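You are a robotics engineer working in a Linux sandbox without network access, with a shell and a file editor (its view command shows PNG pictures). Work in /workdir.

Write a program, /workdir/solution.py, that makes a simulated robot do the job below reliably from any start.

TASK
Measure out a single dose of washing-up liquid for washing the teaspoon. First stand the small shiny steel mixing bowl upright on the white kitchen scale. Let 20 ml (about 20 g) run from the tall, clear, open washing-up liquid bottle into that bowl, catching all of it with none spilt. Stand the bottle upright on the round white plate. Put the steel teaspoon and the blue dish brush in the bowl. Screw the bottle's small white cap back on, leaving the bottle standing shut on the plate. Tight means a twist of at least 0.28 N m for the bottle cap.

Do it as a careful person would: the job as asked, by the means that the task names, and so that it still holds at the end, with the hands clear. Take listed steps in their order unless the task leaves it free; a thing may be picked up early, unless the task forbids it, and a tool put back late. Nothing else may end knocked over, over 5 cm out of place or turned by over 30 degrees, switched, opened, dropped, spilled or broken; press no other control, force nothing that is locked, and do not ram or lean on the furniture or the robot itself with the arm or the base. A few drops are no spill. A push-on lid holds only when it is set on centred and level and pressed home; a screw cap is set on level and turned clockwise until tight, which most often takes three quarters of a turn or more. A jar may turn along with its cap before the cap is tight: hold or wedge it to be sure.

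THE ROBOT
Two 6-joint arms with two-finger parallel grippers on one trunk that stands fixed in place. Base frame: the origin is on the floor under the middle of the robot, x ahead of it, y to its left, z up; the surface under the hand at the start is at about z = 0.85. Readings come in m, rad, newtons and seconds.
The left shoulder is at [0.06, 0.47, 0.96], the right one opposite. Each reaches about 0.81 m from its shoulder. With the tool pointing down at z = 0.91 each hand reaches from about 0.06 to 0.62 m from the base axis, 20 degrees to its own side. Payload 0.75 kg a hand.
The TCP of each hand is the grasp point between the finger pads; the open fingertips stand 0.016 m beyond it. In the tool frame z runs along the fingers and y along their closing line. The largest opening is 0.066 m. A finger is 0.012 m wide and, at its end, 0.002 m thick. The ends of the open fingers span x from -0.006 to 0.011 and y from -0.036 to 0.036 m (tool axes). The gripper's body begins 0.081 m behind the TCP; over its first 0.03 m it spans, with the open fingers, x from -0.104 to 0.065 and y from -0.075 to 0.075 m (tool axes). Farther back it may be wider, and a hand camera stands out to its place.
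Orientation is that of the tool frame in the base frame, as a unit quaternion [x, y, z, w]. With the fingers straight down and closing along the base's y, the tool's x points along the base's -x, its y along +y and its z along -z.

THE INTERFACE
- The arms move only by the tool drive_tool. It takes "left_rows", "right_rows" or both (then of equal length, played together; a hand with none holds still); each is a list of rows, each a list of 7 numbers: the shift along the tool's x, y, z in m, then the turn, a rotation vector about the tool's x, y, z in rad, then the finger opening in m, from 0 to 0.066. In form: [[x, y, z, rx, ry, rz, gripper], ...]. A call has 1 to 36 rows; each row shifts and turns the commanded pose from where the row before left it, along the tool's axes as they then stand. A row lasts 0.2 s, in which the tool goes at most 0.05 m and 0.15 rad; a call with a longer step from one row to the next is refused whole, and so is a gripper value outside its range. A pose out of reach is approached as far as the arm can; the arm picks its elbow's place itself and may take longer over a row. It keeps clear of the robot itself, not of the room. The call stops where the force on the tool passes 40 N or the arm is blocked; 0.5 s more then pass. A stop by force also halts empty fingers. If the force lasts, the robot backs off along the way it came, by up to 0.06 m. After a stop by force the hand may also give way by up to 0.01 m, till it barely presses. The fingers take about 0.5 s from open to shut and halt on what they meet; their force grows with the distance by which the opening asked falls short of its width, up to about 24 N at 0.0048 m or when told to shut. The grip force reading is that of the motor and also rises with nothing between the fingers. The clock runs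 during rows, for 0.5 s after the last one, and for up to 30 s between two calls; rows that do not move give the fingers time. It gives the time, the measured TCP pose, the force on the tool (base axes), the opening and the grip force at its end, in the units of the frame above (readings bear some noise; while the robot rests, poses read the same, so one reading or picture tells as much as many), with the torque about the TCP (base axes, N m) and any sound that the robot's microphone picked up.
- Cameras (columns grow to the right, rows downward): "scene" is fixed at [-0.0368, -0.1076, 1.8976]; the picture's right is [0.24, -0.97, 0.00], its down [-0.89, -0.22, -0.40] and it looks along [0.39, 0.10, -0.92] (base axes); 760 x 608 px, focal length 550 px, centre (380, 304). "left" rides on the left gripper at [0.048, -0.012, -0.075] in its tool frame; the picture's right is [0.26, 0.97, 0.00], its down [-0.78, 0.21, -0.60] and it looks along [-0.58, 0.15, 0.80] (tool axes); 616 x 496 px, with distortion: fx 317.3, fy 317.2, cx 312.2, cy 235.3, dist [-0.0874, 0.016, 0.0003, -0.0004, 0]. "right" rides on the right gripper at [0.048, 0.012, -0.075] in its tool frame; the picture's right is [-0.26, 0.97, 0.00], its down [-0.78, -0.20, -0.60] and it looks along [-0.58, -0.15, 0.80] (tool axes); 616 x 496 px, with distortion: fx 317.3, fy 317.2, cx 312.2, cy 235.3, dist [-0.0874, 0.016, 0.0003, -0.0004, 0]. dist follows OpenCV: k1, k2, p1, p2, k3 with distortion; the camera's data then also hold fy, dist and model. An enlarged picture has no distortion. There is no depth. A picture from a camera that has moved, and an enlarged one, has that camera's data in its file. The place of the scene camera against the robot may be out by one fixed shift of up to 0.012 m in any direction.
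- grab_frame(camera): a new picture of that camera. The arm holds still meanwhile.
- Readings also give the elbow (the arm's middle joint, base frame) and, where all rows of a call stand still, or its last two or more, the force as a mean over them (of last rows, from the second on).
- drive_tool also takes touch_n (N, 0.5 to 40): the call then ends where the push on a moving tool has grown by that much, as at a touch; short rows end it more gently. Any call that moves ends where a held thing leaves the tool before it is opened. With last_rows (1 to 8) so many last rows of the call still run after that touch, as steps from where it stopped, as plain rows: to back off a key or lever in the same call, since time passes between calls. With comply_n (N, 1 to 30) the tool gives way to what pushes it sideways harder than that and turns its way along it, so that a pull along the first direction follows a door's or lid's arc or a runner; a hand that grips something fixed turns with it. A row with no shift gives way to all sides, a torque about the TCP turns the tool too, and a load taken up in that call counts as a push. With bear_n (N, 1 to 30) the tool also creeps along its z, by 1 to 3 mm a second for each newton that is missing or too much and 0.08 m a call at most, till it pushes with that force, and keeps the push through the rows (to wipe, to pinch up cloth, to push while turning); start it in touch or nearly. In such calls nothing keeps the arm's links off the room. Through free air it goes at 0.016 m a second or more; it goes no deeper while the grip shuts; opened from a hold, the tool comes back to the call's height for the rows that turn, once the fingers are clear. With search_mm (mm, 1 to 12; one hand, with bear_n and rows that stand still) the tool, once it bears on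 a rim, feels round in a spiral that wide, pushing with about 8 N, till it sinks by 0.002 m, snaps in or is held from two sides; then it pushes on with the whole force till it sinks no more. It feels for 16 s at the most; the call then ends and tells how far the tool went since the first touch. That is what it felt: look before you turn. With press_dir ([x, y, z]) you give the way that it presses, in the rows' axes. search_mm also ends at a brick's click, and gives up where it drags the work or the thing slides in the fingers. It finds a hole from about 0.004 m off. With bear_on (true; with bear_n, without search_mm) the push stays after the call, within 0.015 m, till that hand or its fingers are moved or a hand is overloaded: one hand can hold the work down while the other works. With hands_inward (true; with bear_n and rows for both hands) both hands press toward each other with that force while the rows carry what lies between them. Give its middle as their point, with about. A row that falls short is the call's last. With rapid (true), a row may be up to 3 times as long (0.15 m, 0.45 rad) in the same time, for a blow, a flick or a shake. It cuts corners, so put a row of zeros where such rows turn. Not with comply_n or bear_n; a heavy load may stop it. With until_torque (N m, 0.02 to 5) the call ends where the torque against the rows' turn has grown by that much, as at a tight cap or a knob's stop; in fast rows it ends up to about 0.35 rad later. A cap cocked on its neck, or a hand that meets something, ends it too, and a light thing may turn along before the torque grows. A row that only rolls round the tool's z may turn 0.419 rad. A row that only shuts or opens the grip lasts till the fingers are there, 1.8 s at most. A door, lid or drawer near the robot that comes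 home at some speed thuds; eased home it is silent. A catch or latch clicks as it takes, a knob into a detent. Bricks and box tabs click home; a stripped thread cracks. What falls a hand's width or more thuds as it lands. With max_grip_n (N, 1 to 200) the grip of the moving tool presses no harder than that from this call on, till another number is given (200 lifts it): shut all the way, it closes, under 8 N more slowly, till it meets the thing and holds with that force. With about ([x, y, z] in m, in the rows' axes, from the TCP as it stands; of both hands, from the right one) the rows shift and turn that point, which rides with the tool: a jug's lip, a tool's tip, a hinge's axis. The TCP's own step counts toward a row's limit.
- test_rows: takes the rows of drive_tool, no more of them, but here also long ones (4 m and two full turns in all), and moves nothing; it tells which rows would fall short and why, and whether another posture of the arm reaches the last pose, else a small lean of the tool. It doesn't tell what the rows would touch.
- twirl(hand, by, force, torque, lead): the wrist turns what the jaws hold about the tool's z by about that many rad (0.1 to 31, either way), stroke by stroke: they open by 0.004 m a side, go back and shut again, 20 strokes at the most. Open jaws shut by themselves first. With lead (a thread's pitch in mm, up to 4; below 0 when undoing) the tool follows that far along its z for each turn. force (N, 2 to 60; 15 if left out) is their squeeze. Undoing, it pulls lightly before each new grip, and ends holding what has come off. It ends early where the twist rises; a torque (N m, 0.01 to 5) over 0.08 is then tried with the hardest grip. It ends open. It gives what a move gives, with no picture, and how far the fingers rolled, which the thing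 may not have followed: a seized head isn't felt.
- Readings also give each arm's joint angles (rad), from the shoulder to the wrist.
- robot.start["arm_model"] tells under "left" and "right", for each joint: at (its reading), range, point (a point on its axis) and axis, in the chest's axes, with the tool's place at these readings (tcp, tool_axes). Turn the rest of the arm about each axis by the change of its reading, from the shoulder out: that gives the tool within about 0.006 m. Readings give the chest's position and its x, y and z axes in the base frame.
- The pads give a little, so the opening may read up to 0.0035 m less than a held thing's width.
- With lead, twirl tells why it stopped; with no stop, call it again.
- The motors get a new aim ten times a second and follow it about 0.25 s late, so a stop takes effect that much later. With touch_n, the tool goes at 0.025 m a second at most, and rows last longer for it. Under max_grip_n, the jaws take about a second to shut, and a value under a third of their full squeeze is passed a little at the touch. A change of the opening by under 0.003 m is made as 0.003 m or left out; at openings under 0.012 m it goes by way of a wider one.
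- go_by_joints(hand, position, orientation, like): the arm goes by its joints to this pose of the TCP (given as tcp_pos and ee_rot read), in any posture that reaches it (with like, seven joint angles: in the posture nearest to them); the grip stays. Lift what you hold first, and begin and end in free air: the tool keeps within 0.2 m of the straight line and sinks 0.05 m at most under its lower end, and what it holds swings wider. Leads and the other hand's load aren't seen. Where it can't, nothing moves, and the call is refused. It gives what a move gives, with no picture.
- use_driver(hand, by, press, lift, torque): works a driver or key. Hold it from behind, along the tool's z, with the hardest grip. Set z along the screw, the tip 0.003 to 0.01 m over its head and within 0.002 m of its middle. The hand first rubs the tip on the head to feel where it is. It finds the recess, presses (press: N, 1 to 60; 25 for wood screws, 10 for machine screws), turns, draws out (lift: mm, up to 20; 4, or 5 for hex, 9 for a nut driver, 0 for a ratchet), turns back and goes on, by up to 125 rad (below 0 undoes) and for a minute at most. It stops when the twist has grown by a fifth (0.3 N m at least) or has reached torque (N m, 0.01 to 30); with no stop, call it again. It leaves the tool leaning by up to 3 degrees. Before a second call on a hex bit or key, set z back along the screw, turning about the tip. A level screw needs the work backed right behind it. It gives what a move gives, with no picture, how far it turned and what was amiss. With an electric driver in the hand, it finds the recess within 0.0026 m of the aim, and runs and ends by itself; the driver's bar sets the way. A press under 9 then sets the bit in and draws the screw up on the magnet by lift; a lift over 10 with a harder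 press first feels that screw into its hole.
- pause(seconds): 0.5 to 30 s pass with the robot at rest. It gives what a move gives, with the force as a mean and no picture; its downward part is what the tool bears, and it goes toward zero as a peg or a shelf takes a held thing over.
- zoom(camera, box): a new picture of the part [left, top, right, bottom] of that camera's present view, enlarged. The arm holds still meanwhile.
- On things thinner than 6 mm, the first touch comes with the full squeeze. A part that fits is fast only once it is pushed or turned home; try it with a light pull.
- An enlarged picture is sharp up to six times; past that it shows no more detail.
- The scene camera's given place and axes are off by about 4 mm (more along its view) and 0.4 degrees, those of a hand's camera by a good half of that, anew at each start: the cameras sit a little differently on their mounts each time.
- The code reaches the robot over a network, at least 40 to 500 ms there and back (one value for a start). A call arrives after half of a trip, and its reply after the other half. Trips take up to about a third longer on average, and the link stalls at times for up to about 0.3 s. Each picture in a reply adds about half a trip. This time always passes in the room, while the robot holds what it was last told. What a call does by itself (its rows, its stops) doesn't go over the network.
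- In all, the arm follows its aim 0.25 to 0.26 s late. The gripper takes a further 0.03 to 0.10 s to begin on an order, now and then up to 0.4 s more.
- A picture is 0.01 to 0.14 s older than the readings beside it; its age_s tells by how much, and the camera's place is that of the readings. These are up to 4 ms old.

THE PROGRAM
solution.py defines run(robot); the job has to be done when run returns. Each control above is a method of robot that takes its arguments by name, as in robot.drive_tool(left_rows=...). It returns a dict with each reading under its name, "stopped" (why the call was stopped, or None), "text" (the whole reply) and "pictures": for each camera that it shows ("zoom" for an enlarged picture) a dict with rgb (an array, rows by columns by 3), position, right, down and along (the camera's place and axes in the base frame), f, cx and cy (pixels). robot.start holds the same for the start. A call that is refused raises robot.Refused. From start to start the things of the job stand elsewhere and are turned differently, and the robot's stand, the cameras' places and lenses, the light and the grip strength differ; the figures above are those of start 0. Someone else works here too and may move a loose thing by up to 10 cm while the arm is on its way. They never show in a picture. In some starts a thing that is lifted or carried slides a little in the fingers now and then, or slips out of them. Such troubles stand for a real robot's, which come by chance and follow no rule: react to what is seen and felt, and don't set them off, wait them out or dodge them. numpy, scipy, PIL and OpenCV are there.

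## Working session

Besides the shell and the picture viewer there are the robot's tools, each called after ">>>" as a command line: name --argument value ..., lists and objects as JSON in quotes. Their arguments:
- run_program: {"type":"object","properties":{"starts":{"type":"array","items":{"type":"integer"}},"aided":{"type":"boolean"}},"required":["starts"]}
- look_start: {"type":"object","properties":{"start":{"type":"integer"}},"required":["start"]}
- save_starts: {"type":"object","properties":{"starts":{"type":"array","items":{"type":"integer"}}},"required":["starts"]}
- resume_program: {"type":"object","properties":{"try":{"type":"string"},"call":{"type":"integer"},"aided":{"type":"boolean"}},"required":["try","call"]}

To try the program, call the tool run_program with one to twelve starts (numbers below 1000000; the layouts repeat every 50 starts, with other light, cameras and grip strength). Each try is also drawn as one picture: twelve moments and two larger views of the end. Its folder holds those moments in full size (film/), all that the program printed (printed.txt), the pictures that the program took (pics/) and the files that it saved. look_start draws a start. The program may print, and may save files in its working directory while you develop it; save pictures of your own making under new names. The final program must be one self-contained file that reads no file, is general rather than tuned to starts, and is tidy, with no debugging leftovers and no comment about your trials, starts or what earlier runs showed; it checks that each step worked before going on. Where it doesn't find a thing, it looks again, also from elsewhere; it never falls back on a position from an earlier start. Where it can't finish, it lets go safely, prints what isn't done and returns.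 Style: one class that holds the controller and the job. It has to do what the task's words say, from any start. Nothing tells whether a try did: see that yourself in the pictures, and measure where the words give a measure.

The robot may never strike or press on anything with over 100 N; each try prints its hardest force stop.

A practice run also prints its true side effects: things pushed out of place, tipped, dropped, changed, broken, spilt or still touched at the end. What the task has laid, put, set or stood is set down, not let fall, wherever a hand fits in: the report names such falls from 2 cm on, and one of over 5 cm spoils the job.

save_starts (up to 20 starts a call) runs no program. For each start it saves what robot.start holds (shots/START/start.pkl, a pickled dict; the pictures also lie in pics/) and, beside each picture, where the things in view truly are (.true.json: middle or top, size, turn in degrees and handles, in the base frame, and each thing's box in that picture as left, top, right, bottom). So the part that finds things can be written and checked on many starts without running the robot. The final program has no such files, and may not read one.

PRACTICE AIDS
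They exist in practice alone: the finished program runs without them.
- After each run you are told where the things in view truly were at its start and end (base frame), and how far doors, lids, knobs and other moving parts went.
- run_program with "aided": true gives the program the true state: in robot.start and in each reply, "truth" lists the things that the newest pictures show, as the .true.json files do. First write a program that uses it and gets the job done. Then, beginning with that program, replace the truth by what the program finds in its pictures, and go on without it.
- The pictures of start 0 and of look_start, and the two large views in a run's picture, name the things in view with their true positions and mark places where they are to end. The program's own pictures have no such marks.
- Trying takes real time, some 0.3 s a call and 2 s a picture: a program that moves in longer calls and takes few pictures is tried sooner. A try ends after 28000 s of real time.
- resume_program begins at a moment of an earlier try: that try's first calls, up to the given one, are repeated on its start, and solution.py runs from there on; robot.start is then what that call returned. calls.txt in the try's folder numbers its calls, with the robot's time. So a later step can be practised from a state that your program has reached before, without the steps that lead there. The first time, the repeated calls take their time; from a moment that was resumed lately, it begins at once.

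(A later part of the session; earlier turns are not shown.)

>>> run_program --starts '[0,1,8,13,18,19,25,28,32,67]' --aided true

```text
start 0: the program ran to its end; ended at 619 s after 391 calls; force stops 0; side effects: none; picture: runs/021_start0/film.png
truly, at the start (base frame, m): steel mixing bowl middle [0.46, 0.33, 0.9], turned -90.0 degrees; kitchen scale pan top [0.518, 0.12, 0.868], turned -90.0 degrees; washing-up liquid bottle middle [0.504, -0.043, 0.997], turned 121.0 degrees; side plate middle [0.339, -0.263, 0.86], turned -160.0 degrees; teaspoon middle [0.298, 0.05, 0.857], turned -102.0 degrees; dish brush middle [0.276, 0.31, 0.87], turned 80.0 degrees; wire brush middle [0.545, 0.469, 0.87], turned -86.0 degrees; faceted glass middle [0.57, -0.56, 0.895], turned -90.0 degrees; faceted glass middle [0.58, -0.68, 0.895], turned -90.0 degrees
truly, at the end (base frame, m): steel mixing bowl middle [0.52, 0.121, 0.918], turned -90.0 degrees; washing-up liquid bottle middle [0.337, -0.265, 1.003], turned 105.0 degrees; side plate middle [0.339, -0.263, 0.86], turned -160.0 degrees; teaspoon middle [0.509, 0.136, 0.898], turned -51.0 degrees; dish brush middle [0.565, 0.098, 0.953], turned 166.0 degrees; bottle cap middle [0.337, -0.265, 1.152], turned 148.0 degrees
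truly, parts that move: kitchen scale tare button slides from 0 (shut) to 2 (open) mm: -0 at the start, -0 to -0 on the way, -0 at the end; right hot plate heat dial turns from 210 (shut) to 0 (open) degrees: 210 at the start, 210 to 210 on the way, 210 at the end; left hot plate heat dial turns from 210 (shut) to 0 (open) degrees: 210 at the start, 210 to 210 on the way, 210 at the end; kettle lid turns from 0 (shut) to 82 (open) degrees: -0 at the start, -0 to -0 on the way, -0 at the end; kettle switch turns from 0 (shut) to 14 (open) degrees: 0 at the start, 0 to 0 on the way, 0 at the end; timer dial turns from 0 (shut) to 355 (open) degrees: 0 at the start, 0 to 0 on the way, 0 at the end
g 288 173 stop@341 spiral

start 1: the program ran to its end; ended at 529 s after 371 calls; force stops 0; side effects: none; picture: runs/021_start1/film.png
truly, at the start (base frame, m): steel mixing bowl middle [0.56, 0.28, 0.9], turned -90.0 degrees; kitchen scale pan top [0.618, 0.07, 0.868], turned -90.0 degrees; washing-up liquid bottle middle [0.663, -0.125, 0.997], turned -166.0 degrees; side plate middle [0.504, -0.39, 0.86], turned -83.0 degrees; teaspoon middle [0.386, -0.039, 0.857], turned 48.0 degrees; dish brush middle [0.367, 0.188, 0.87], turned -88.0 degrees
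truly, at the end (base frame, m): steel mixing bowl middle [0.629, 0.061, 0.918], turned -113.0 degrees; kitchen scale pan top [0.618, 0.07, 0.868], turned -90.0 degrees; washing-up liquid bottle middle [0.5, -0.394, 1.003], turned -69.0 degrees; side plate middle [0.504, -0.386, 0.86], turned -93.0 degrees; teaspoon middle [0.649, 0.056, 0.899], turned 141.0 degrees; dish brush middle [0.684, 0.053, 0.953], turned -175.0 degrees; bottle cap middle [0.5, -0.394, 1.152], turned 174.0 degrees
truly, parts that move: kitchen scale tare button slides from 0 (shut) to 2 (open) mm: -0 at the start, -0 to -0 on the way, -0 at the end; left hot plate heat dial turns from 210 (shut) to 0 (open) degrees: 210 at the start, 210 to 210 on the way, 210 at the end; right hot plate heat dial turns from 210 (shut) to 0 (open) degrees: 210 at the start, 210 to 210 on the way, 210 at the end; kettle lid turns from 0 (shut) to 82 (open) degrees: -0 at the start, -0 to -0 on the way, -0 at the end; kettle switch turns from 0 (shut) to 14 (open) degrees: 0 at the start, 0 to 0 on the way, 0 at the end; timer dial turns from 0 (shut) to 355 (open) degrees: 0 at the start, 0 to 0 on the way, 0 at the end
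g 287 173 search:bowl/scene

start 8: the program ran to its end; ended at 558 s after 409 calls; force stops 0; side effects: none; picture: runs/021_start8/film.png
truly, at the start (base frame, m): steel mixing bowl middle [0.46, 0.33, 0.9], turned -90.0 degrees; kitchen scale pan top [0.518, 0.12, 0.868], turned -90.0 degrees; washing-up liquid bottle middle [0.548, -0.071, 0.997], turned -13.0 degrees; side plate middle [0.316, -0.186, 0.86], turned -178.0 degrees; teaspoon middle [0.297, 0.054, 0.857], turned -161.0 degrees; dish brush middle [0.275, 0.407, 0.87], turned -95.0 degrees; wire brush middle [0.545, 0.469, 0.87], turned -86.0 degrees; faceted glass middle [0.57, -0.56, 0.895], turned -90.0 degrees; faceted glass middle [0.58, -0.68, 0.895], turned -90.0 degrees
truly, at the end (base frame, m): steel mixing bowl middle [0.516, 0.114, 0.918], turned -89.0 degrees; washing-up liquid bottle middle [0.316, -0.188, 1.003], turned 109.0 degrees; side plate middle [0.316, -0.186, 0.86], turned -178.0 degrees; teaspoon middle [0.297, 0.054, 0.857], turned -161.0 degrees; dish brush middle [0.555, 0.147, 0.952], turned -141.0 degrees
truly, parts that move: kitchen scale tare button slides from 0 (shut) to 2 (open) mm: -0 at the start, -0 to -0 on the way, -0 at the end; right hot plate heat dial turns from 210 (shut) to 0 (open) degrees: 210 at the start, 210 to 210 on the way, 210 at the end; left hot plate heat dial turns from 210 (shut) to 0 (open) degrees: 210 at the start, 210 to 210 on the way, 210 at the end; timer dial turns from 0 (shut) to 355 (open) degrees: 0 at the start, 0 to 0 on the way, 0 at the end; kettle lid turns from 0 (shut) to 82 (open) degrees: -0 at the start, -0 to -0 on the way, -0 at the end
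Not done: put the spoon in the bowl, as the left arm has no way to do it.
g 263 173 search:spoon/scene search:spoon/scene put_spoon_in@237:the left arm has no way to do it search:spoon/scene search:spoon/scene search:spoon/right search:spoon/right search:spoon/right put_spoon_in@277:the left arm has no way to do it search:spoon/scene search:spoon/scene put_spoon_in@290:the left arm has no way to do it

start 13: the program ran to its end; ended at 673 s after 419 calls; force stops 0; side effects: none; picture: runs/021_start13/film.png
truly, at the start (base frame, m): steel mixing bowl middle [0.56, 0.28, 0.9], turned -90.0 degrees; kitchen scale pan top [0.618, 0.07, 0.868], turned -90.0 degrees; washing-up liquid bottle middle [0.49, -0.09, 0.997], turned -82.0 degrees; side plate middle [0.498, -0.395, 0.86], turned 108.0 degrees; teaspoon middle [0.39, -0.018, 0.857], turned -136.0 degrees; dish brush middle [0.392, 0.187, 0.87], turned 88.0 degrees
truly, at the end (base frame, m): steel mixing bowl middle [0.594, 0.082, 0.918], turned -96.0 degrees; washing-up liquid bottle middle [0.489, -0.395, 1.003], turned 121.0 degrees; side plate middle [0.495, -0.394, 0.86], turned 99.0 degrees; teaspoon middle [0.608, 0.097, 0.899], turned -110.0 degrees; dish brush middle [0.617, 0.036, 0.952], turned 119.0 degrees; bottle cap middle [0.489, -0.395, 1.152], turned 179.0 degrees
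truly, parts that move: kitchen scale tare button slides from 0 (shut) to 2 (open) mm: -0 at the start, -0 to -0 on the way, -0 at the end; right hot plate heat dial turns from 210 (shut) to 0 (open) degrees: 210 at the start, 210 to 210 on the way, 210 at the end; left hot plate heat dial turns from 210 (shut) to 0 (open) degrees: 210 at the start, 210 to 210 on the way, 210 at the end; timer dial turns from 0 (shut) to 355 (open) degrees: 0 at the start, 0 to 0 on the way, 0 at the end
g 287 173 stop@245 put_spoon_in@245:the left arm was stopped in row 4 (left hand): the

start 18: the program ran to its end; ended at 678 s after 433 calls; force stops 1, the hardest at 40 N; side effects: none; picture: runs/021_start18/film.png
truly, at the start (base frame, m): steel mixing bowl middle [0.51, 0.23, 0.9], turned -90.0 degrees; kitchen scale pan top [0.568, 0.02, 0.868], turned -90.0 degrees; washing-up liquid bottle middle [0.557, -0.192, 0.997], turned 83.0 degrees; side plate middle [0.422, -0.459, 0.86], turned 72.0 degrees; teaspoon middle [0.347, -0.107, 0.857], turned 134.0 degrees; dish brush middle [0.35, 0.18, 0.87], turned -90.0 degrees; wire brush middle [0.595, 0.369, 0.87], turned -86.0 degrees; bottle cap middle [0.57, -0.28, 0.872], turned -90.0 degrees
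truly, at the end (base frame, m): steel mixing bowl middle [0.573, 0.022, 0.918], turned -100.0 degrees; washing-up liquid bottle middle [0.398, -0.51, 1.003], turned -62.0 degrees; side plate middle [0.395, -0.509, 0.86], turned 58.0 degrees; teaspoon middle [0.347, -0.107, 0.857], turned 134.0 degrees; dish brush middle [0.622, -0.006, 0.953], turned 166.0 degrees; bottle cap middle [0.398, -0.51, 1.152], turned -169.0 degrees
truly, parts that move: kitchen scale tare button slides from 0 (shut) to 2 (open) mm: -0 at the start, -0 to -0 on the way, -0 at the end; right hot plate heat dial turns from 210 (shut) to 0 (open) degrees: 210 at the start, 210 to 210 on the way, 210 at the end; left hot plate heat dial turns from 210 (shut) to 0 (open) degrees: 210 at the start, 210 to 210 on the way, 210 at the end; kettle lid turns from 0 (shut) to 82 (open) degrees: -0 at the start, -0 to -0 on the way, -0 at the end; timer dial turns from 0 (shut) to 355 (open) degrees: 0 at the start, 0 to 0 on the way, 0 at the end
Not done: put the spoon in the bowl, as the left arm has no way to do it.
g 263 173 search:plate/scene search:spoon/scene put_spoon_in@251:the left arm has no way to do it put_spoon_in@254:the left arm has no way to do it put_spoon_in@255:the left arm has no way to do it stop@341 spiral

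start 19: the program ran to its end; ended at 866 s after 487 calls; force stops 0; side effects: none; picture: runs/021_start19/film.png
truly, at the start (base frame, m): steel mixing bowl middle [0.51, 0.28, 0.9], turned -90.0 degrees; kitchen scale pan top [0.568, 0.07, 0.868], turned -90.0 degrees; washing-up liquid bottle middle [0.394, -0.074, 0.997], turned 146.0 degrees; side plate middle [0.389, -0.33, 0.86], turned 112.0 degrees; teaspoon middle [0.344, 0.037, 0.857], turned -3.0 degrees; dish brush middle [0.364, 0.288, 0.87], turned 92.0 degrees; wire brush middle [0.595, 0.419, 0.87], turned -86.0 degrees; faceted glass middle [0.62, -0.61, 0.895], turned -90.0 degrees
truly, at the end (base frame, m): steel mixing bowl middle [0.558, 0.061, 0.918], turned -96.0 degrees; washing-up liquid bottle middle [0.385, -0.333, 1.003], turned -77.0 degrees; side plate middle [0.389, -0.328, 0.86], turned 101.0 degrees; teaspoon middle [0.601, 0.112, 0.929], turned -154.0 degrees; dish brush middle [0.583, 0.017, 0.952], turned 117.0 degrees; bottle cap middle [0.385, -0.333, 1.152], turned -179.0 degrees
truly, parts that move: kitchen scale tare button slides from 0 (shut) to 2 (open) mm: -0 at the start, -0 to -0 on the way, -0 at the end; left hot plate heat dial turns from 210 (shut) to 0 (open) degrees: 210 at the start, 210 to 210 on the way, 210 at the end; right hot plate heat dial turns from 210 (shut) to 0 (open) degrees: 210 at the start, 210 to 210 on the way, 210 at the end; timer dial turns from 0 (shut) to 355 (open) degrees: 0 at the start, 0 to 0 on the way, 0 at the end; spray bottle trigger turns from 0 (shut) to 20 (open) degrees: -0 at the start, -0 to -0 on the way, -0 at the end
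g 287 173 search:bowl/scene search:bowl/scene search:bowl/right search:bowl/right search:bowl/right search:bowl/right put_brush_in@328:the bowl isn't to be seen

start 25: the program ran to its end; ended at 1215 s after 623 calls; force stops 0; side effects: small bowl tipped; picture: runs/021_start25/film.png
truly, at the start (base frame, m): steel mixing bowl middle [0.51, 0.23, 0.9], turned -90.0 degrees; kitchen scale pan top [0.568, 0.02, 0.868], turned -90.0 degrees; washing-up liquid bottle middle [0.603, -0.148, 0.997], turned 44.0 degrees; side plate middle [0.433, -0.43, 0.86], turned -99.0 degrees; teaspoon middle [0.347, -0.132, 0.857], turned -35.0 degrees; dish brush middle [0.332, 0.147, 0.87], turned -91.0 degrees; wire brush middle [0.595, 0.369, 0.87], turned -86.0 degrees; bottle cap middle [0.57, -0.28, 0.872], turned -90.0 degrees
truly, at the end (base frame, m): steel mixing bowl middle [0.601, 0.017, 0.935], turned -92.0 degrees; kitchen scale pan top [0.568, 0.02, 0.868], turned -90.0 degrees; washing-up liquid bottle middle [0.431, -0.428, 1.003], turned 110.0 degrees; side plate middle [0.434, -0.426, 0.86], turned -104.0 degrees; teaspoon middle [0.568, 0.086, 0.893], turned -57.0 degrees; dish brush middle [0.328, 0.142, 0.87], turned -90.0 degrees; bottle cap middle [0.431, -0.428, 1.152], turned -173.0 degrees
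truly, parts that move: kitchen scale tare button slides from 0 (shut) to 2 (open) mm: -0 at the start, -0 to -0 on the way, -0 at the end; right hot plate heat dial turns from 210 (shut) to 0 (open) degrees: 210 at the start, 210 to 210 on the way, 210 at the end; left hot plate heat dial turns from 210 (shut) to 0 (open) degrees: 210 at the start, 210 to 210 on the way, 210 at the end; timer dial turns from 0 (shut) to 355 (open) degrees: 0 at the start, 0 to 0 on the way, 0 at the end
Not done: put the brush in the bowl, as the bowl isn't to be seen.
g 217 173 search:bowl/scene search:bowl/scene search:bowl/scene search:bowl/right search:bowl/right search:bowl/right search:bowl/right put_brush_in@338:the bowl isn't to be seen search:bowl/scene search:bowl/scene search:bowl/right search:bowl/right search:bowl/right search:bowl/right put_brush_in@418:the bowl isn't to be seen search:bowl/scene search:bowl/scene search:bowl/right search:bowl/right search:b

start 28: the program ran to its end; ended at 694 s after 492 calls; force stops 0; side effects: dish soap/cap tipped; dish soap/cap on the floor; picture: runs/021_start28/film.png
truly, at the start (base frame, m): steel mixing bowl middle [0.51, 0.38, 0.9], turned -90.0 degrees; kitchen scale pan top [0.568, 0.17, 0.868], turned -90.0 degrees; washing-up liquid bottle middle [0.559, 0.023, 0.997], turned 129.0 degrees; side plate middle [0.389, -0.246, 0.86], turned -153.0 degrees; teaspoon middle [0.358, 0.054, 0.857], turned -68.0 degrees; dish brush middle [0.334, 0.266, 0.87], turned 107.0 degrees; wire brush middle [0.595, 0.519, 0.87], turned -86.0 degrees; faceted glass middle [0.62, -0.51, 0.895], turned -90.0 degrees
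truly, at the end (base frame, m): steel mixing bowl middle [0.565, 0.195, 0.918], turned -89.0 degrees; washing-up liquid bottle middle [0.384, -0.248, 1.003], turned -62.0 degrees; side plate middle [0.389, -0.246, 0.86], turned -153.0 degrees; teaspoon middle [0.559, 0.213, 0.899], turned -65.0 degrees; dish brush middle [0.595, 0.146, 0.949], turned 140.0 degrees
truly, parts that move: kitchen scale tare button slides from 0 (shut) to 2 (open) mm: -0 at the start, -0 to -0 on the way, -0 at the end; left hot plate heat dial turns from 210 (shut) to 0 (open) degrees: 210 at the start, 210 to 210 on the way, 210 at the end; right hot plate heat dial turns from 210 (shut) to 0 (open) degrees: 210 at the start, 210 to 210 on the way, 210 at the end; kettle lid turns from 0 (shut) to 82 (open) degrees: -0 at the start, -0 to -0 on the way, -0 at the end; kettle switch turns from 0 (shut) to 14 (open) degrees: 0 at the start, 0 to 0 on the way, 0 at the end; timer dial turns from 0 (shut) to 355 (open) degrees: 0 at the start, 0 to 0 on the way, 0 at the end
Not done: screw the cap on, as the cap isn't to be seen.
g 286 173 shut_bottle@343:the cap isn't held search:cap/scene search:cap/scene search:cap/right search:cap/right search:cap/right search:cap/right search:cap/right shut_bottle@418:the cap isn't to be seen search:cap/scene search:cap/scene search:cap/right search:cap/right search:cap/right search:cap/right search:cap/right shut_bottle@489:the cap isn't to be seen

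start 32: the program ran to its end; ended at 630 s after 400 calls; force stops 0; side effects: none; picture: runs/021_start32/film.png
truly, at the start (base frame, m): steel mixing bowl middle [0.46, 0.33, 0.9], turned -90.0 degrees; kitchen scale pan top [0.518, 0.12, 0.868], turned -90.0 degrees; washing-up liquid bottle middle [0.52, -0.063, 0.997], turned -65.0 degrees; side plate middle [0.355, -0.265, 0.86], turned -165.0 degrees; teaspoon middle [0.294, -0.022, 0.857], turned -68.0 degrees; dish brush middle [0.3, 0.28, 0.87], turned -90.0 degrees; wire brush middle [0.545, 0.469, 0.87], turned -86.0 degrees; faceted glass middle [0.57, -0.56, 0.895], turned -90.0 degrees; faceted glass middle [0.58, -0.68, 0.895], turned -90.0 degrees
truly, at the end (base frame, m): steel mixing bowl middle [0.514, 0.115, 0.918], turned -90.0 degrees; washing-up liquid bottle middle [0.347, -0.27, 1.003], turned -74.0 degrees; side plate middle [0.355, -0.265, 0.86], turned -165.0 degrees; teaspoon middle [0.507, 0.132, 0.899], turned -59.0 degrees; dish brush middle [0.553, 0.148, 0.953], turned -140.0 degrees; bottle cap middle [0.347, -0.27, 1.152], turned 165.0 degrees
truly, parts that move: kitchen scale tare button slides from 0 (shut) to 2 (open) mm: -0 at the start, -0 to -0 on the way, -0 at the end; left hot plate heat dial turns from 210 (shut) to 0 (open) degrees: 210 at the start, 210 to 210 on the way, 210 at the end; right hot plate heat dial turns from 210 (shut) to 0 (open) degrees: 210 at the start, 210 to 210 on the way, 210 at the end; kettle lid turns from 0 (shut) to 82 (open) degrees: -0 at the start, -0 to -0 on the way, -0 at the end; timer dial turns from 0 (shut) to 355 (open) degrees: 0 at the start, 0 to 0 on the way, 0 at the end
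g 287 173 stop@247 put_spoon_in@247:the left arm was stopped in row 6 (left hand): the

start 67: the program ran to its end; ended at 621 s after 397 calls; force stops 0; side effects: teaspoon was let fall 2 cm into its place; picture: runs/021_start67/film.png
truly, at the start (base frame, m): steel mixing bowl middle [0.46, 0.23, 0.9], turned -90.0 degrees; kitchen scale pan top [0.518, 0.02, 0.868], turned -90.0 degrees; washing-up liquid bottle middle [0.441, -0.155, 0.997], turned -166.0 degrees; side plate middle [0.366, -0.319, 0.86], turned -173.0 degrees; teaspoon middle [0.318, -0.029, 0.857], turned -118.0 degrees; dish brush middle [0.293, 0.227, 0.87], turned 78.0 degrees; wire brush middle [0.545, 0.369, 0.87], turned -86.0 degrees; bottle cap middle [0.52, -0.28, 0.872], turned -90.0 degrees; rusty scourer middle [0.58, 0.57, 0.86], turned -90.0 degrees; faceted glass middle [0.57, -0.66, 0.895], turned -90.0 degrees; steel scourer middle [0.57, 0.66, 0.866], turned -90.0 degrees
truly, at the end (base frame, m): steel mixing bowl middle [0.509, -0.023, 0.918], turned -104.0 degrees; kitchen scale pan top [0.518, 0.02, 0.868], turned -90.0 degrees; washing-up liquid bottle middle [0.366, -0.315, 1.003], turned -70.0 degrees; side plate middle [0.368, -0.313, 0.86], turned -172.0 degrees; teaspoon middle [0.519, -0.005, 0.899], turned -93.0 degrees; dish brush middle [0.524, -0.074, 0.953], turned 111.0 degrees; bottle cap middle [0.366, -0.315, 1.152], turned -167.0 degrees
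truly, parts that move: kitchen scale tare button slides from 0 (shut) to 2 (open) mm: -0 at the start, -0 to -0 on the way, -0 at the end; spray bottle trigger turns from 0 (shut) to 20 (open) degrees: -0 at the start, -0 to -0 on the way, -0 at the end; right hot plate heat dial turns from 210 (shut) to 0 (open) degrees: 210 at the start, 210 to 210 on the way, 210 at the end; left hot plate heat dial turns from 210 (shut) to 0 (open) degrees: 210 at the start, 210 to 210 on the way, 210 at the end; timer dial turns from 0 (shut) to 355 (open) degrees: 0 at the start, 0 to 0 on the way, 0 at the end
g 287 173 search:bowl/scene
```

```bash
cd /workdir; for k in 0 1 8 13 18 19 25 28 32 67; do echo "== $k"; grep -h "STEP\|LOCATE bowl" runs/021_start$k/log.txt | awk '/STEP/{printf "\n%s:", $NF} /LOCATE/{printf " %s%s(%s,%s)", substr($6,1,1),$8,$10,$11}' | tr -d '[' | grep "(" | cut -c1-200 | tr '\n' ' ' | cut -c1-900; echo; done
```

```text
== 0
survey: s0.62(,0.4699) s0.49(,0.4675) stand_bowl: s0.51(,0.468) l0.51(,0.4673) s0.52(,0.5283) dose: s0.52(,0.5285) s0.51(,0.5285) put_spoon_in: s0.51(,0.5285) put_brush_in: s0.52(,0.5285) 

== 1
survey: s0.79(,0.5677) s0.83(,0.5588) stand_bowl: s0.82(,0.5588) l0.00(,0.5581) s0.09(,0.5531) s0.73(,0.5298) l0.53(,0.5291) s0.83(,0.6347) dose: s0.83(,0.6347) s0.81(,0.6347) put_spoon_in: s0.60(,0.6347) put_brush_in: s0.50(,0.6342) 

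== 8
survey: s0.71(,0.472) s0.74(,0.4584) stand_bowl: s0.74(,0.4584) l0.55(,0.4572) s0.80(0.522,0.1197) dose: s0.80(0.522,0.1197) s0.76(0.522,0.12) put_brush_in: s0.71(0.522,0.12) 

== 13
survey: s0.84(,0.5552) s0.80(,0.5576) stand_bowl: s0.79(,0.5576) l0.57(,0.5576) s0.80(,0.6091) dose: s0.81(,0.6091) s0.81(,0.6091) put_spoon_in: s0.73(,0.6091) put_brush_in: s0.66(,0.6091) 

== 18
survey: s0.73(,0.5137) s0.73(,0.5154) stand_bowl: s0.73(,0.5154) l0.59(,0.5137) s0.81(,0.5795) dose: s0.81(,0.5795) s0.81(,0.5795) put_brush_in: s0.64(,0.5795) 

== 19
survey: s0.72(,0.5016) s0.71(,0.5124) stand_bowl: s0.72(,0.5124) l0.57(,0.5117) s0.76(,0.5657) dose: s0.76(,0.5657) s0.74(,0.5657) put_spoon_in: s0.73(,0.5657) put_brush_in: s0.19(,0.5806) l-0.02(,0.5813) s0.15(,0.3384) s0.18(,0.3511) s0.17(,0.3508) s0.15(,0.3307) s0.14(,0.5174) s0.15(,0.3384) s0.18(,0.3511) s0.17(,0.3508) s0.15(,0.3302) s0.14(,0.5174) r0.16 put_brush_in: s0.66(,0.5597) s0.65(,0.5597) 

== 25
survey: s0.84(,0.5208) s0.82(,0.504) stand_bowl: s0.83(,0.504) l0.01(,0.5033) s0.11(,0.5162) s0.76(,0.4579) l0.60(,0.4574) s0.88(,0.5618) dose: s0.88(,0.5618) s0.88(,0.5618) put_spoon_in: s0.86(,0.5618) put_brush_in: s0.13(,0.546) l-0.02(,0.5599) s0.28(,0.3659) s0.21(,0.6125) s0.11(,0.3214) s0.21(,0.613) s0.12(,0.5796) s0.28(,0.3659) s0.21(,0.6125) s0.19(,0.6075) s0.11(,0.3209) s0.13(,0.5786) r0.24(, put_brush_in: s0.10(,0.5801) l0.06(,0.5614) s0.28(,0.3659) s0.13(,0.3214) s0.10(,0.3171) s0.19(,0.5992) s0.12(,0.5339) s0.29(,0.3659) s0.11(,0.314) s0.11(,0.3209) s0.18(,0.5997) s0.18(,0.6001) r0.22(, put_brush_in: s0.19(,0.5578) l-0.06(,0.5796) s0.25(,0.576) s0.28(,0.3659) s0.16(,0.5981) s0.16(,0.5986) s0.16(,0.6015) s0.26(,0.5758) s0.28(,0.3659) s0.17(,0.5993) s0.16(,0.5986) s0.15(,0.5952) r0.19( 

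== 28
survey: s0.74(,0.5135) s0.74(,0.502) stand_bowl: s0.74(,0.502) l0.52(,0.501) s0.80(,0.5624) dose: s0.81(,0.5624) s0.80(,0.5624) put_spoon_in: s0.73(,0.5624) put_brush_in: s0.65(,0.5629) 

== 32
survey: s0.61(,0.46) s0.59(,0.46) stand_bowl: s0.58(,0.46) l0.54(,0.4585) s0.69(,0.5198) dose: s0.70(,0.5198) s0.70(,0.5198) put_spoon_in: s0.60(,0.5202) put_brush_in: s0.56(,0.5207) 

== 67
survey: s0.66(,0.4595) s0.70(,0.4662) stand_bowl: s0.70(,0.4662) l0.58(,0.4655) s0.68(0.5268,0.0182) dose: s0.68(0.5268,0.0182) s0.66(0.5268,0.0182) put_spoon_in: s0.67(0.5268,0.0182) put_brush_in: s0.14(0.527,0.0275) l-0.04(0.51,0.0059) s0.54(,0.5122) s0.62(,0.5125) 
```

```bash
cd /workdir && awk '/STEP put_spoon_in/{p=1} /STEP put_brush_in/{p=0} p' runs/021_start25/log.txt | cut -c1-230 | tail -32
```

```text
[245 468.1 r1475]   choose cost 0.00 best 0.00 378 q [ 1.25  0.76  0.95 -0.36  1.03  0.76] room 0.024 0.0s
[246 478.8 r1487]   drive 36 l p [ 0.3173 -0.1067  0.9249] err [5.  0.1 0.6] [ 0.4 -0.4  0.2] q [ 1.25  0.77  0.92 -0.36  1.05  0.76] F [-8.3, 25.9, -1.9] T [0.44, 0.18, 0.23] gap 0.0656 0
[248 480.2 r1491] LOCATE spoon left fit 0.55 OK [ 0.3474 -0.1334  0.85   -0.5958] moved 2.4 off [ 0.4 -1.4] 0.9 v248_left.pkl 0.2s
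[249 483.0 r1495]   drive 5 l p [ 0.3162 -0.1137  0.8896] err [ 3.8 -4.   6.3] [-0.7 -0.5  0.1] q [ 1.25  0.82  0.96 -0.39  0.96  0.82] F [2.2, -6.9, 6.3] T [0.39, 0.21, 0.19] gap 0.0254 0
[250 484.1 r1497]   drive 1 l p [ 0.3151 -0.111   0.8801] err [ 2.7 -1.4 -1.3] [-0.3 -0.6 -0.3] q [ 1.25  0.82  0.99 -0.4   0.94  0.83] F [8.5, -26.2, -0.8] T [0.37, 0.16, 0.17] gap 0.0254 0
[251 485.4 r1499]   drive 1 l p [ 0.3148 -0.1062  0.8771] err [ 2.   3.8 -3.6] [ 1.  -0.3  0.1] q [ 1.25  0.81  1.   -0.4   0.95  0.83] F [4.6, -11.2, -4.3] T [-0.42, 0.05, -0.14] gap 0.0254 0
[252 486.5 r1501]   drive 1 l p [ 0.3151 -0.108   0.8823] err [2.4 2.3 0.9] [ 0.6 -0.3 -0. ] q [ 1.25  0.81  0.98 -0.39  0.96  0.82] F [-2.5, 9.0, -7.0] T [-0.4, -0.16, -0.18] gap 0.0254 0
[253 487.6 r1503]   drive 1 l p [ 0.3151 -0.1089  0.8836] err [2.5 1.2 3. ] [ 0.2 -0.3  0.2] q [ 1.25  0.81  0.98 -0.39  0.96  0.82] F [0.3, -1.7, -3.7] T [0.43, 0.15, 0.18] gap 0.0254 0
[254 488.7 r1505]   drive 1 l p [ 0.3152 -0.1101  0.8842] err [ 2.7 -0.   3.6] [-0.2 -0.4  0.2] q [ 1.25  0.81  0.98 -0.39  0.96  0.83] F [7.9, -24.4, 0.2] T [0.43, 0.19, 0.21] gap 0.0254 0
[255 489.8 r1506]   drive 1 l p [ 0.3145 -0.111   0.8841] err [ 1.6 -0.8  3.5] [-0.5 -0.2  0.1] q [ 1.25  0.81  0.98 -0.39  0.95  0.83] F [6.6, -23.8, -0.2] T [0.43, -0.03, 0.21] gap 0.0254 0
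[256 491.1 r1508]   drive 1 l p [ 0.3134 -0.1086  0.8798] err [ 0.6  1.6 -1.6] [ 0.2 -0.1  0.1] q [ 1.26  0.81  0.99 -0.39  0.95  0.83] F [7.0, -21.0, -2.4] T [-0.21, 0.01, -0.1] gap 0.0254 0
[257 492.3 r1510]   drive 1 l p [ 0.314  -0.1096  0.8805] err [ 0.5 -0.6  3.5] [-0.5 -0.2  0.4] q [ 1.26  0.81  0.99 -0.4   0.94  0.84] F [2.5, -8.8, 5.2] T [0.39, 0.06, 0.17] gap 0.0254 0
[258 493.5 r1512]   drive 1 l p [ 0.3129 -0.1095  0.8773] err [-0.5 -0.4  3.1] [-0.5  0.1  0.1] q [ 1.26  0.81  1.   -0.39  0.93  0.84] F [2.3, -9.1, 5.3] T [0.41, 0.21, 0.22] gap 0.0254 0
[259 494.6 r1513]   drive 1 l p [ 0.3128 -0.1095  0.8748] err [-0.4 -0.3  3.4] [-0.6 -0.   0. ] q [ 1.26  0.81  1.01 -0.4   0.92  0.84] F [2.3, -6.9, 5.5] T [0.37, 0.15, 0.18] gap 0.0254 0
[260 495.6 r1514]   drive 1 l p [ 0.313  -0.1095  0.8727] err [-0.1 -0.2  4.1] [-0.7 -0.1  0.1] q [ 1.26  0.81  1.02 -0.4   0.91  0.85] F [1.5, -8.0, 6.5] T [0.44, 0.19, 0.2] gap 0.0254 0
[261 496.7 r1515]   drive 1 l p [ 0.3133 -0.1093  0.8686] err [0.4 0.1 2.9] [-0.5 -0.   0.2] q [ 1.26  0.82  1.02 -0.4   0.91  0.85] F [-1.3, 0.0, 5.7] T [0.5, 0.17, 0.25] gap 0.0254 0
[262 497.9 r1517]   drive 1 l p [ 0.3132 -0.1096  0.8685] err [ 0.5 -0.1  5.5] [-0.5 -0.4  0.1] q [ 1.26  0.82  1.02 -0.41  0.91  0.85] F [2.4, -15.1, 11.8] T [0.72, 0.16, 0.39] gap 0.0262 1
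[263 499.1 r1519]   drive 1 l p [ 0.313  -0.1097  0.8682] err [ 0.5 -0.1  8. ] [-0.4 -0.5  0.1] q [ 1.26  0.82  1.02 -0.41  0.9   0.86] F [1.0, -12.7, 14.2] T [0.9, 0.22, 0.42] gap 0.0265 3
[264 500.7 r1522]   fingers 0 l p [ 0.3138 -0.1095  0.8686]  q [ 1.26  0.82  1.02 -0.41  0.9   0.86] F [-1.2, 1.1, 9.4] T [0.57, 0.12, 0.24] gap 0.0073 23
[265 502.9 r1526]   drive 6 l p [ 0.3142 -0.1061  0.9216] err [ 1.2  3.6 -6.6] [0.8 0.1 0.6] q [ 1.26  0.77  0.93 -0.38  1.05  0.8 ] F [-0.6, 4.1, -8.3] T [-0.37, -0.18, -0.16] gap 0.0073 23
[265 502.9 r1526]   choose cost 2.22 best 2.02 4517 q [ 0.35  0.62  1.06 -2.44 -1.14  1.32] room 0.017 0.3s
[266 509.6 r1538]   drive 27 l p [0.5695 0.147  0.9848] err [-4.  -8.4 -3.8] [-0.2  0.7 -0.7] q [ 0.37  0.64  1.05 -2.43 -1.14  1.33] F [24.5, -10.2, -0.5] T [-0.22, -0.25, 0.22] gap 0.0073 23
[267 509.6 r1540] LOCATE bowl scene fit 0.86 OK [ 0.5618  0.0217  0.868  -0.3467] moved 0.0 off [-3.2  2.7]  v267_scene.pkl 2.3s
[268 513.4 r1553]   drive 11 l p [0.5978 0.1369 0.9152] err [1.9 1.5 6.5] [-0.  -0.2  0.7] q [ 0.37  0.8   0.99 -2.41 -1.04  1.27] F [-3.0, 1.4, 3.5] T [0.15, 0.12, -0.19] gap 0.0073 23
[269 514.5 r1561]   drive 1 l p [0.597  0.1365 0.9103] err [0.9 1.2 2. ] [0.1 0.  0.4] q [ 0.37  0.81  0.99 -2.4  -1.04  1.26] F [-4.0, 2.0, 2.7] T [0.14, -0.09, 0.02] gap 0.0073 23
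[270 516.0 r1569]   fingers 0.0233 l p [0.597  0.1363 0.9102]  q [ 0.37  0.81  0.99 -2.4  -1.04  1.26] F [-11.6, 5.2, 2.5] T [0.04, -0.23, 0.07] gap 0.0232 0
[271 518.6 r1577]   drive 8 l p [0.5694 0.1529 0.9882] err [-4.1 -2.6 -0.4] [-0.   0.2 -0.6] q [ 0.36  0.62  1.06 -2.43 -1.14  1.32] F [24.8, -9.1, 0.2] T [-0.25, -0.35, 0.27] gap 0.0232 0
[271 518.6 r1577]   choose cost 0.00 best 0.00 4 q [ 0.93  0.16  1.48 -0.05  1.33  0.29] room 0.122 0.0s
[272 525.4 r1603]   drive 22 l p [0.3277 0.1242 1.0262] err [-3.   1.9 -1.8] [ 0.4  0.3 -0.3] q [ 0.93  0.16  1.49 -0.05  1.33  0.28] F [10.8, -13.0, 2.0] T [-0.32, -0.38, 0.0] gap 0.0659 0
[277 531.1 r1631] WEIGH 217 q6 -0.54
[278 538.7 r1658]   drive 30 l p [0.201  0.6267 1.1564] err [ 1.  -3.3 -3.6] [-1.3 -1.  -1.1] q [-0.86 -0.43  1.67  0.03  1.91 -0.02] F [8.9, 7.8, 8.6] T [0.42, -0.22, 0.08] gap 0.0659 0
[278 538.7 r1658] SAVED put_spoon_in at call 278
```

```bash
cd /workdir && for k in 67 19 13 28; do echo "== $k"; awk '/STEP put_spoon_in/{p=1} /STEP shut/{p=0} p' runs/021_start$k/log.txt | awk '/LOCATE bowl scene.* OK/{n=6} n>0{print; n--}' | grep -v "choose\|SEARCH" | sed -e 's/T \[.*gap/gap/' | cut -c1-190 | tail -12; done
```

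```text
== 67
[242 380.5 r1268] LOCATE bowl scene fit 0.67 OK [0.5268 0.0182 0.868  0.0035] moved 0.0 off [ 3.8 -5.8]  v242_scene.pkl 1.9s
[243 383.7 r1281]   drive 11 l p [0.5557 0.1368 0.9198] err [0.3 1.6 1.5] [ 0.  -0.3  0.1] q [ 0.55  0.5   1.48  0.28  0.49 -1.65] F [3.9, -1.4, 6.7] gap 0.0072 33
[244 385.0 r1292]   fingers 0.0232 l p [0.555 0.136 0.919]  q [ 0.55  0.5   1.48  0.28  0.48 -1.65] F [2.2, 0.1, 6.7] gap 0.0234 0
[245 387.3 r1299]   drive 8 l p [0.5311 0.1552 0.9974] err [-2.8 -0.9 -0.9] [0.1 0.5 0.2] q [ 0.54  0.32  1.49  0.22  0.66 -1.58] F [13.7, -8.6, -0.6] gap 0.0234 0
[246 391.1 r1304]   drive 15 l p [0.2856 0.1216 1.0232] err [-3.4  3.5 -4.8] [ 0.6  0.3 -0.1] q [ 1.03  0.09  1.59 -0.06  1.31  0.36] F [5.5, -7.9, -3.0] gap 0.0659 0
[271 429.4 r1387] LOCATE bowl scene fit 0.54 OK [ 0.5122 -0.0352  0.868  -0.    ] moved 7.1 off [ 2.2 -7.2]  v271_scene.pkl 1.9s
[272 433.4 r1394]   drive 4 l p [ 0.5005 -0.0636  1.0547] err [-1.1 -2.7  3.7] [-0.5  0.1  0.2] q [ 0.87  0.64  0.93  0.05  0.6  -0.35] F [-8.8, 8.4, -2.2] gap 0.0205 32
[273 433.4 r1395] LOCATE bowl scene fit 0.62 OK [ 0.5125 -0.0342  0.868  -0.    ] moved 1.0 off [ 2.5 -6.2]  v273_scene.pkl 1.5s
[274 436.7 r1402]   drive 11 l p [ 0.5172 -0.0837  0.978 ] err [-4.7 -1.4  7.1] [-0.1 -0.4 -0.2] q [ 0.87  0.79  0.91  0.07  0.47 -0.38] F [4.1, -4.1, 6.6] gap 0.0205 33
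[275 437.6 r1408]   drive 1 l p [ 0.5207 -0.0825  0.9699] err [-1.9 -0.3 -0. ] [ 0.2 -0.  -0.2] q [ 0.87  0.81  0.9   0.08  0.47 -0.39] F [-18.9, 18.4, -0.7] gap 0.0205 33
[276 438.9 r1414]   fingers 0.0365 l p [ 0.5216 -0.0824  0.968 ]  q [ 0.86  0.81  0.9   0.09  0.47 -0.41] F [-18.3, 17.9, -0.2] gap 0.0367 0
[277 441.2 r1418]   drive 8 l p [ 0.5022 -0.0603  1.0455] err [ 0.3 -0.4 -5.4] [ 0.7  0.4 -0.1] q [ 0.87  0.64  0.95  0.06  0.6  -0.37] F [16.7, -16.6, 1.1] gap 0.0367 0
== 19
[258 463.3 r1492] LOCATE bowl scene fit 0.73 OK [ 0.5657  0.0555  0.868  -0.0037] moved 0.0 off [-0.3 -9.5]  v258_scene.pkl 1.7s
[259 466.9 r1505]   drive 11 l p [0.6042 0.1739 0.9148] err [0.3 2.4 0.4] [ 0.8 -0.4  0.1] q [ 0.36  0.64  1.28 -2.43 -0.74  0.88] F [3.9, -0.5, 6.3] gap 0.0073 33
[260 468.3 r1516]   fingers 0.0233 l p [0.6038 0.1734 0.9138]  q [ 0.36  0.65  1.28 -2.42 -0.74  0.88] F [2.2, -0.8, 4.9] gap 0.0231 0
[261 470.7 r1527]   drive 8 l p [0.5792 0.1886 0.9947] err [-1.5 -1.9  0.3] [ 0.2 -0.4 -0.8] q [ 0.34  0.47  1.31 -2.49 -0.87  0.97] F [18.2, -8.1, -0.8] gap 0.0231 0
[262 477.2 r1551]   drive 20 l p [0.336  0.1648 1.027 ] err [-0.1  0.3 -1. ] [ 0.1 -0.7  0.1] q [ 0.86  0.06  1.62 -0.05  1.28  0.19] F [10.0, -11.3, 2.5] gap 0.0660 0
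[365 661.2 r2058] LOCATE bowl scene fit 0.66 OK [ 0.5597  0.0473  0.868  -0.0037] moved 10.1 off [-0.3 -9.7]  v365_scene.pkl 1.5s
[366 663.1 r2062]   drive 1 l p [0.5642 0.018  1.0435] err [-1.7 -0.3 -1.8] [ 0.5  0.1 -0.1] q [ 0.71  0.58  1.06  0.16  0.54 -0.49] F [-15.4, 13.8, -4.4] gap 0.0201 33
[367 663.1 r2063] LOCATE bowl scene fit 0.65 OK [ 0.5597  0.0476  0.868  -0.0037] moved 0.2 off [-0.3 -9.4]  v367_scene.pkl 1.5s
[368 666.7 r2071]   drive 11 l p [ 0.5877 -0.0015  0.966 ] err [-1.1 -0.7  0.7] [-0.1 -0.1  0. ] q [ 0.7   0.75  1.01  0.22  0.41 -0.55] F [3.3, -2.1, 7.3] gap 0.0201 33
[369 668.1 r2075]   fingers 0.0361 l p [ 0.5874 -0.0013  0.9636]  q [ 0.7   0.76  1.02  0.22  0.41 -0.55] F [3.6, -2.8, 6.0] gap 0.0363 0
[370 670.5 r2078]   drive 8 l p [0.5657 0.0188 1.0464] err [-0.2  0.3  1.1] [-0.1  0.   0.2] q [ 0.7   0.58  1.06  0.17  0.54 -0.49] F [18.0, -14.9, 0.5] gap 0.0363 0
[371 673.2 r2082]   drive 9 l p [0.3348 0.1628 1.0289] err [-1.3 -1.7  0.9] [-0.4 -0.4 -0.1] q [ 0.86  0.06  1.61 -0.03  1.29  0.19] F [11.4, -10.4, 1.4] gap 0.0660 0
== 13
[273 444.3 r1488] LOCATE bowl scene fit 0.73 OK [ 0.6091  0.0797  0.868  -0.1792] moved 0.5 off [-0.9  5.7]  v273_scene.pkl 1.6s
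[274 447.5 r1496]   drive 11 l p [0.595  0.1103 0.9474] err [ 0.1 -0.5  2.1] [-0.3 -0.3 -0.2] q [ 0.68  0.79  0.83 -0.33  1.08 -1.59] F [4.7, -3.8, 6.9] gap 0.0017 26
[275 448.8 r1500]   fingers 0.0177 l p [0.5948 0.1105 0.9462]  q [ 0.68  0.79  0.83 -0.33  1.08 -1.59] F [3.3, -3.1, 6.3] gap 0.0177 0
[276 451.0 r1504]   drive 8 l p [0.5688 0.1286 1.0256] err [-1.5  0.5  0.2] [-0.4 -0.1  0.2] q [ 0.68  0.63  0.84 -0.31  1.21 -1.63] F [24.8, -18.9, 5.5] gap 0.0177 0
[277 454.4 r1511]   drive 13 l p [0.3848 0.1747 1.0299] err [ 0.9 -0.5  1.9] [ 0.1  0.1 -0.1] q [ 0.74  0.16  1.48 -0.02  1.33  0.09] F [14.4, -13.5, 2.6] gap 0.0658 0
[298 489.1 r1581] LOCATE bowl scene fit 0.66 OK [ 0.6091  0.0797  0.868  -0.1792] moved 0.0 off [0.1 5.7]  v298_scene.pkl 1.7s
[299 492.5 r1592]   drive 11 l p [0.6187 0.0278 0.9681] err [-1.7  0.3  0.6] [-0.4  0.1 -0. ] q [ 0.67  0.81  0.86  0.03  0.58 -0.27] F [0.7, -0.5, 5.3] gap 0.0203 25
[300 493.7 r1598]   fingers 0.0363 l p [0.618  0.0283 0.9643]  q [ 0.67  0.81  0.86  0.03  0.58 -0.27] F [-4.0, 2.3, 3.0] gap 0.0362 0
[301 496.0 r1601]   drive 8 l p [0.5956 0.0455 1.0479] err [-0.3  0.6  0.4] [-0.1 -0.2 -0.2] q [ 0.67  0.64  0.9   0.01  0.71 -0.26] F [25.4, -18.5, 4.3] gap 0.0362 0
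[302 498.6 r1605]   drive 9 l p [0.3865 0.1737 1.0283] err [ 2.6 -1.5  0.3] [-0.2 -0.6 -0. ] q [ 0.75  0.15  1.49 -0.02  1.31  0.09] F [14.5, -12.2, 2.9] gap 0.0661 0
== 28
[233 350.2 r1147] LOCATE bowl scene fit 0.73 OK [ 0.5624  0.1981  0.868  -0.0041] moved 0.0 off [-6.6  3.1]  v233_scene.pkl 1.6s
[234 353.2 r1154]   drive 11 l p [0.5241 0.2291 0.9317] err [-0.6 -3.2  0.4] [-0.4  0.2 -0.5] q [ 0.44  0.55  1.21  0.11  1.28 -0.44] F [2.8, -2.4, 5.2] gap 0.0069 29
[235 354.1 r1157]   drive 1 l p [0.5238 0.232  0.9304] err [-1.3 -0.1 -0.1] [ 0.3  0.1 -0.1] q [ 0.44  0.55  1.22  0.1   1.28 -0.43] F [-6.2, 2.8, 0.9] gap 0.0069 29
[236 355.2 r1161]   fingers 0.0229 l p [0.5233 0.2326 0.9301]  q [ 0.44  0.55  1.22  0.1   1.28 -0.43] F [-7.3, 2.2, 1.0] gap 0.0231 0
[237 357.4 r1164]   drive 8 l p [0.4983 0.2446 1.0141] err [-0.1 -2.   2.7] [-0.  -0.1 -0.2] q [ 0.43  0.4   1.18  0.1   1.46 -0.41] F [0.4, -1.0, -8.7] gap 0.0231 0
[258 390.6 r1229] LOCATE bowl scene fit 0.65 OK [ 0.5629  0.1981  0.868  -0.0041] moved 0.5 off [-6.1  3.1]  v258_scene.pkl 1.6s
[259 393.6 r1237]   drive 11 l p [0.5978 0.1501 0.9727] err [-0.3 -1.3  5.8] [-0.3 -0.5 -0.1] q [ 0.46  0.48  1.47  0.76  0.38 -0.94] F [2.3, -1.8, 8.0] gap 0.0205 29
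[260 394.4 r1241]   drive 1 l p [0.598  0.1499 0.9724] err [-0.1 -0.8  5.5] [-0.2 -0.7  0.1] q [ 0.46  0.48  1.47  0.76  0.37 -0.94] F [-3.7, 2.9, 5.3] gap 0.0205 29
[261 395.2 r1244]   drive 1 l p [0.5978 0.1499 0.9723] err [-0.9 -1.9  5.5] [-0.4 -0.4 -0.1] q [ 0.46  0.48  1.47  0.77  0.37 -0.95] F [-0.6, 0.4, 7.7] gap 0.0205 28
[262 396.0 r1247]   drive 1 l p [0.5974 0.1498 0.9723] err [-0.8 -1.2  6.6] [-0.2 -0.3  0.1] q [ 0.46  0.48  1.47  0.75  0.37 -0.93] F [-4.5, 1.5, 6.8] gap 0.0205 29
[263 396.8 r1249]   drive 1 l p [0.5973 0.1497 0.9722] err [-1.2 -1.1  6.4] [-0.1 -0.4  0. ] q [ 0.46  0.48  1.47  0.75  0.37 -0.93] F [-0.7, 0.7, 9.5] gap 0.0205 29
```

```bash
cd /workdir && awk '/STEP stand_bowl/{p=1} /STEP prepare/{p=0} p' runs/021_start28/log.txt | sed -e 's/T \[.*gap/gap/' | cut -c1-190 | tail -20; for k in 0 1 8 13 18 19 25 28 32 67; do echo -n "$k "; awk '/STEP stand_bowl/{p=1} /STEP prepare/{p=0} p' runs/021_start$k/log.txt | grep "LOCATE bowl" | tail -1 | cut -d' ' -f7-19; grep "LOCATE scale" runs/021_start$k/log.txt | tail -1 | cut -d' ' -f7-19; done
```

```text
[63 100.1 r206] LOCATE bowl left fit 0.52 OK [ 0.501   0.3833  0.85   -0.    ] moved 1.1 off [-9.   3.3]  v063_left.pkl 0.0s
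[64 102.1 r208]   drive 6 l p [0.4027 0.4007 0.9401] err [-1.2 -1.7  0.1] [-0.2  0.3  0.2] q [ 0.2  -0.07  2.08  0.    0.92 -1.57] F [0.9, 0.4, 6.0] gap 0.0502 0
[65 102.9 r209]   drive 1 l p [0.4033 0.4025 0.9396] err [-0.9 -0.3 -0.2] [-0.1  0.  -0.4] q [ 0.19 -0.07  2.09  0.    0.92 -1.58] F [-0.1, -0.2, 6.6] gap 0.0502 0
[66 104.3 r211]   fingers 0 l p [0.4026 0.4027 0.9383]  q [ 0.19 -0.07  2.09  0.    0.92 -1.58] F [1.0, 0.1, 4.4] gap 0.0106 29
[67 105.9 r213]   drive 5 l p [0.4036 0.4028 0.9955] err [0.3 0.4 0.9] [ 0.3 -0.   0.3] q [ 0.19 -0.14  1.96 -0.    1.11 -1.57] F [2.7, 0.4, -11.0] gap 0.0106 29
[67 105.9 r213]   choose cost 0.40 best 0.00 39 q [ 0.19 -0.14  1.96 -0.    1.11 -1.57] room 0.022 0.1s
[68 109.3 r220]   drive 14 l p [0.4632 0.2102 0.9928] err [0.2 1.5 0.1] [ 0.3 -0.2  0.4] q [ 0.61  0.3   1.41 -0.09  1.24 -1.14] F [-13.9, 9.5, -6.6] gap 0.0106 29
[69 110.5 r222]   drive 2 l p [0.4616 0.2082 0.975 ] err [-1.3 -0.4 -0.6] [0.3 0.1 0.1] q [ 0.61  0.31  1.46 -0.09  1.19 -1.13] F [-1.5, 1.5, 3.0] gap 0.0106 29
[70 111.3 r223]   drive 1 l p [0.462  0.2076 0.9726] err [-0.7 -1.   0.5] [-0.   0.1 -0.1] q [ 0.61  0.31  1.46 -0.09  1.19 -1.13] F [1.8, 0.0, 4.5] gap 0.0106 29
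[71 112.1 r224]   drive 1 l p [0.4616 0.2078 0.97  ] err [-1.2 -0.7  0.5] [ 0.   0.1 -0.1] q [ 0.61  0.31  1.46 -0.09  1.18 -1.13] F [1.5, -0.5, 4.9] gap 0.0106 29
[72 112.9 r226]   drive 1 l p [0.4613 0.2078 0.9672] err [-1.5 -0.7  0.3] [ 0.1  0.3 -0.1] q [ 0.61  0.31  1.47 -0.09  1.17 -1.13] F [1.4, -1.0, 5.0] gap 0.0106 29
[73 113.7 r227]   drive 1 l p [0.4609 0.2082 0.9645] err [-2.  -0.4  0.2] [ 0.2  0.4 -0.2] q [ 0.61  0.31  1.48 -0.09  1.16 -1.13] F [1.5, -0.3, 4.6] gap 0.0106 29
[74 114.5 r229]   drive 1 l p [0.4614 0.2075 0.9617] err [-1.5 -1.1 -0.1] [ 0.1  0.2 -0.2] q [ 0.61  0.32  1.49 -0.09  1.15 -1.13] F [1.2, -0.7, 4.8] gap 0.0106 29
[75 115.2 r230]   drive 1 l p [0.4607 0.208  0.9585] err [-2.2 -0.6 -0.7] [ 0.3  0.4 -0.2] q [ 0.61  0.32  1.49 -0.09  1.14 -1.13] F [0.0, 0.8, 4.2] gap 0.0106 29
[76 116.0 r231]   drive 1 l p [0.461  0.2077 0.9565] err [-1.9 -1.  -0.1] [ 0.2  0.3 -0.2] q [ 0.61  0.32  1.5  -0.09  1.14 -1.13] F [1.3, -1.3, 6.1] gap 0.0106 30
[77 117.2 r233]   fingers 0.0456 l p [0.4616 0.2079 0.9556]  q [ 0.61  0.32  1.5  -0.09  1.13 -1.13] F [3.4, -2.6, 4.9] gap 0.0455 0
[78 119.0 r235]   drive 6 l p [0.4498 0.2104 1.0186] err [ 0.4 -0.1  4.3] [-0.3 -0.3  0.3] q [ 0.62  0.24  1.4  -0.09  1.3  -1.13] F [1.4, -0.1, -7.4] gap 0.0455 0
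[79 124.7 r243]   drive 25 l p [0.1996 0.6276 1.1595] err [-0.4 -2.4 -0.5] [-0.9 -0.7 -0.5] q [-0.86 -0.43  1.66  0.02  1.92 -0.02] F [6.9, 6.4, 8.0] gap 0.0455 0
[80 124.7 r245] LOCATE bowl scene fit 0.80 OK [ 0.5624  0.1981  0.868  -0.0041] moved 10.5 off [-6.6  3.1]  v080_scene.pkl 2.4s
[80 124.7 r245] SAVED stand_bowl at call 80
0 fit 0.52 OK [ 0.5283  0.1232  0.868  -0.0048] moved 2.7
fit 0.74 OK [0.5255 0.123  0.85   0.   
1 fit 0.83 OK [ 0.6347  0.0716  0.868  -0.5243] moved 17.2
fit 0.92 OK [0.619  0.0764 0.85   0.0136] moved 9.8 off
8 fit 0.80 OK [0.522  0.1197 0.868  0.0045] moved 6.6 off [-0.
fit 0.89 OK [0.5171 0.1214 0.85   0.005 ] moved 15.4 off
13 fit 0.80 OK [ 0.6091  0.0802  0.868  -0.1792] moved 12.1
fit 0.93 OK [0.618  0.0762 0.85   0.0086] moved 8.0 off
18 fit 0.81 OK [ 0.5795  0.0145  0.868  -0.1783] moved 8.4
fit 0.94 OK [ 0.5722  0.0137  0.85   -0.0086] moved
19 fit 0.76 OK [ 0.5657  0.0555  0.868  -0.0037] moved 5.3
fit 0.93 OK [ 0.5683  0.0611  0.85   -0.01 
25 fit 0.88 OK [ 0.5618  0.0217  0.868  -0.3467] moved 3.7
fit 0.77 OK [0.5649 0.0237 0.85   0.01  ] moved 19.4
28 fit 0.80 OK [ 0.5624  0.1981  0.868  -0.0041] moved 10.5
fit 0.92 OK [0.5607 0.1735 0.85   0.005 ] moved 12.4 off
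32 fit 0.69 OK [ 0.5198  0.1188  0.868  -0.0004] moved 0.5
fit 0.92 OK [0.5197 0.1205 0.85   0.005 ] moved 4.0 off
67 fit 0.68 OK [0.5268 0.0182 0.868  0.0035] moved 6.5 off [ 3.8
fit 0.88 OK [ 0.5209  0.0139  0.85   -0.0136] moved
```

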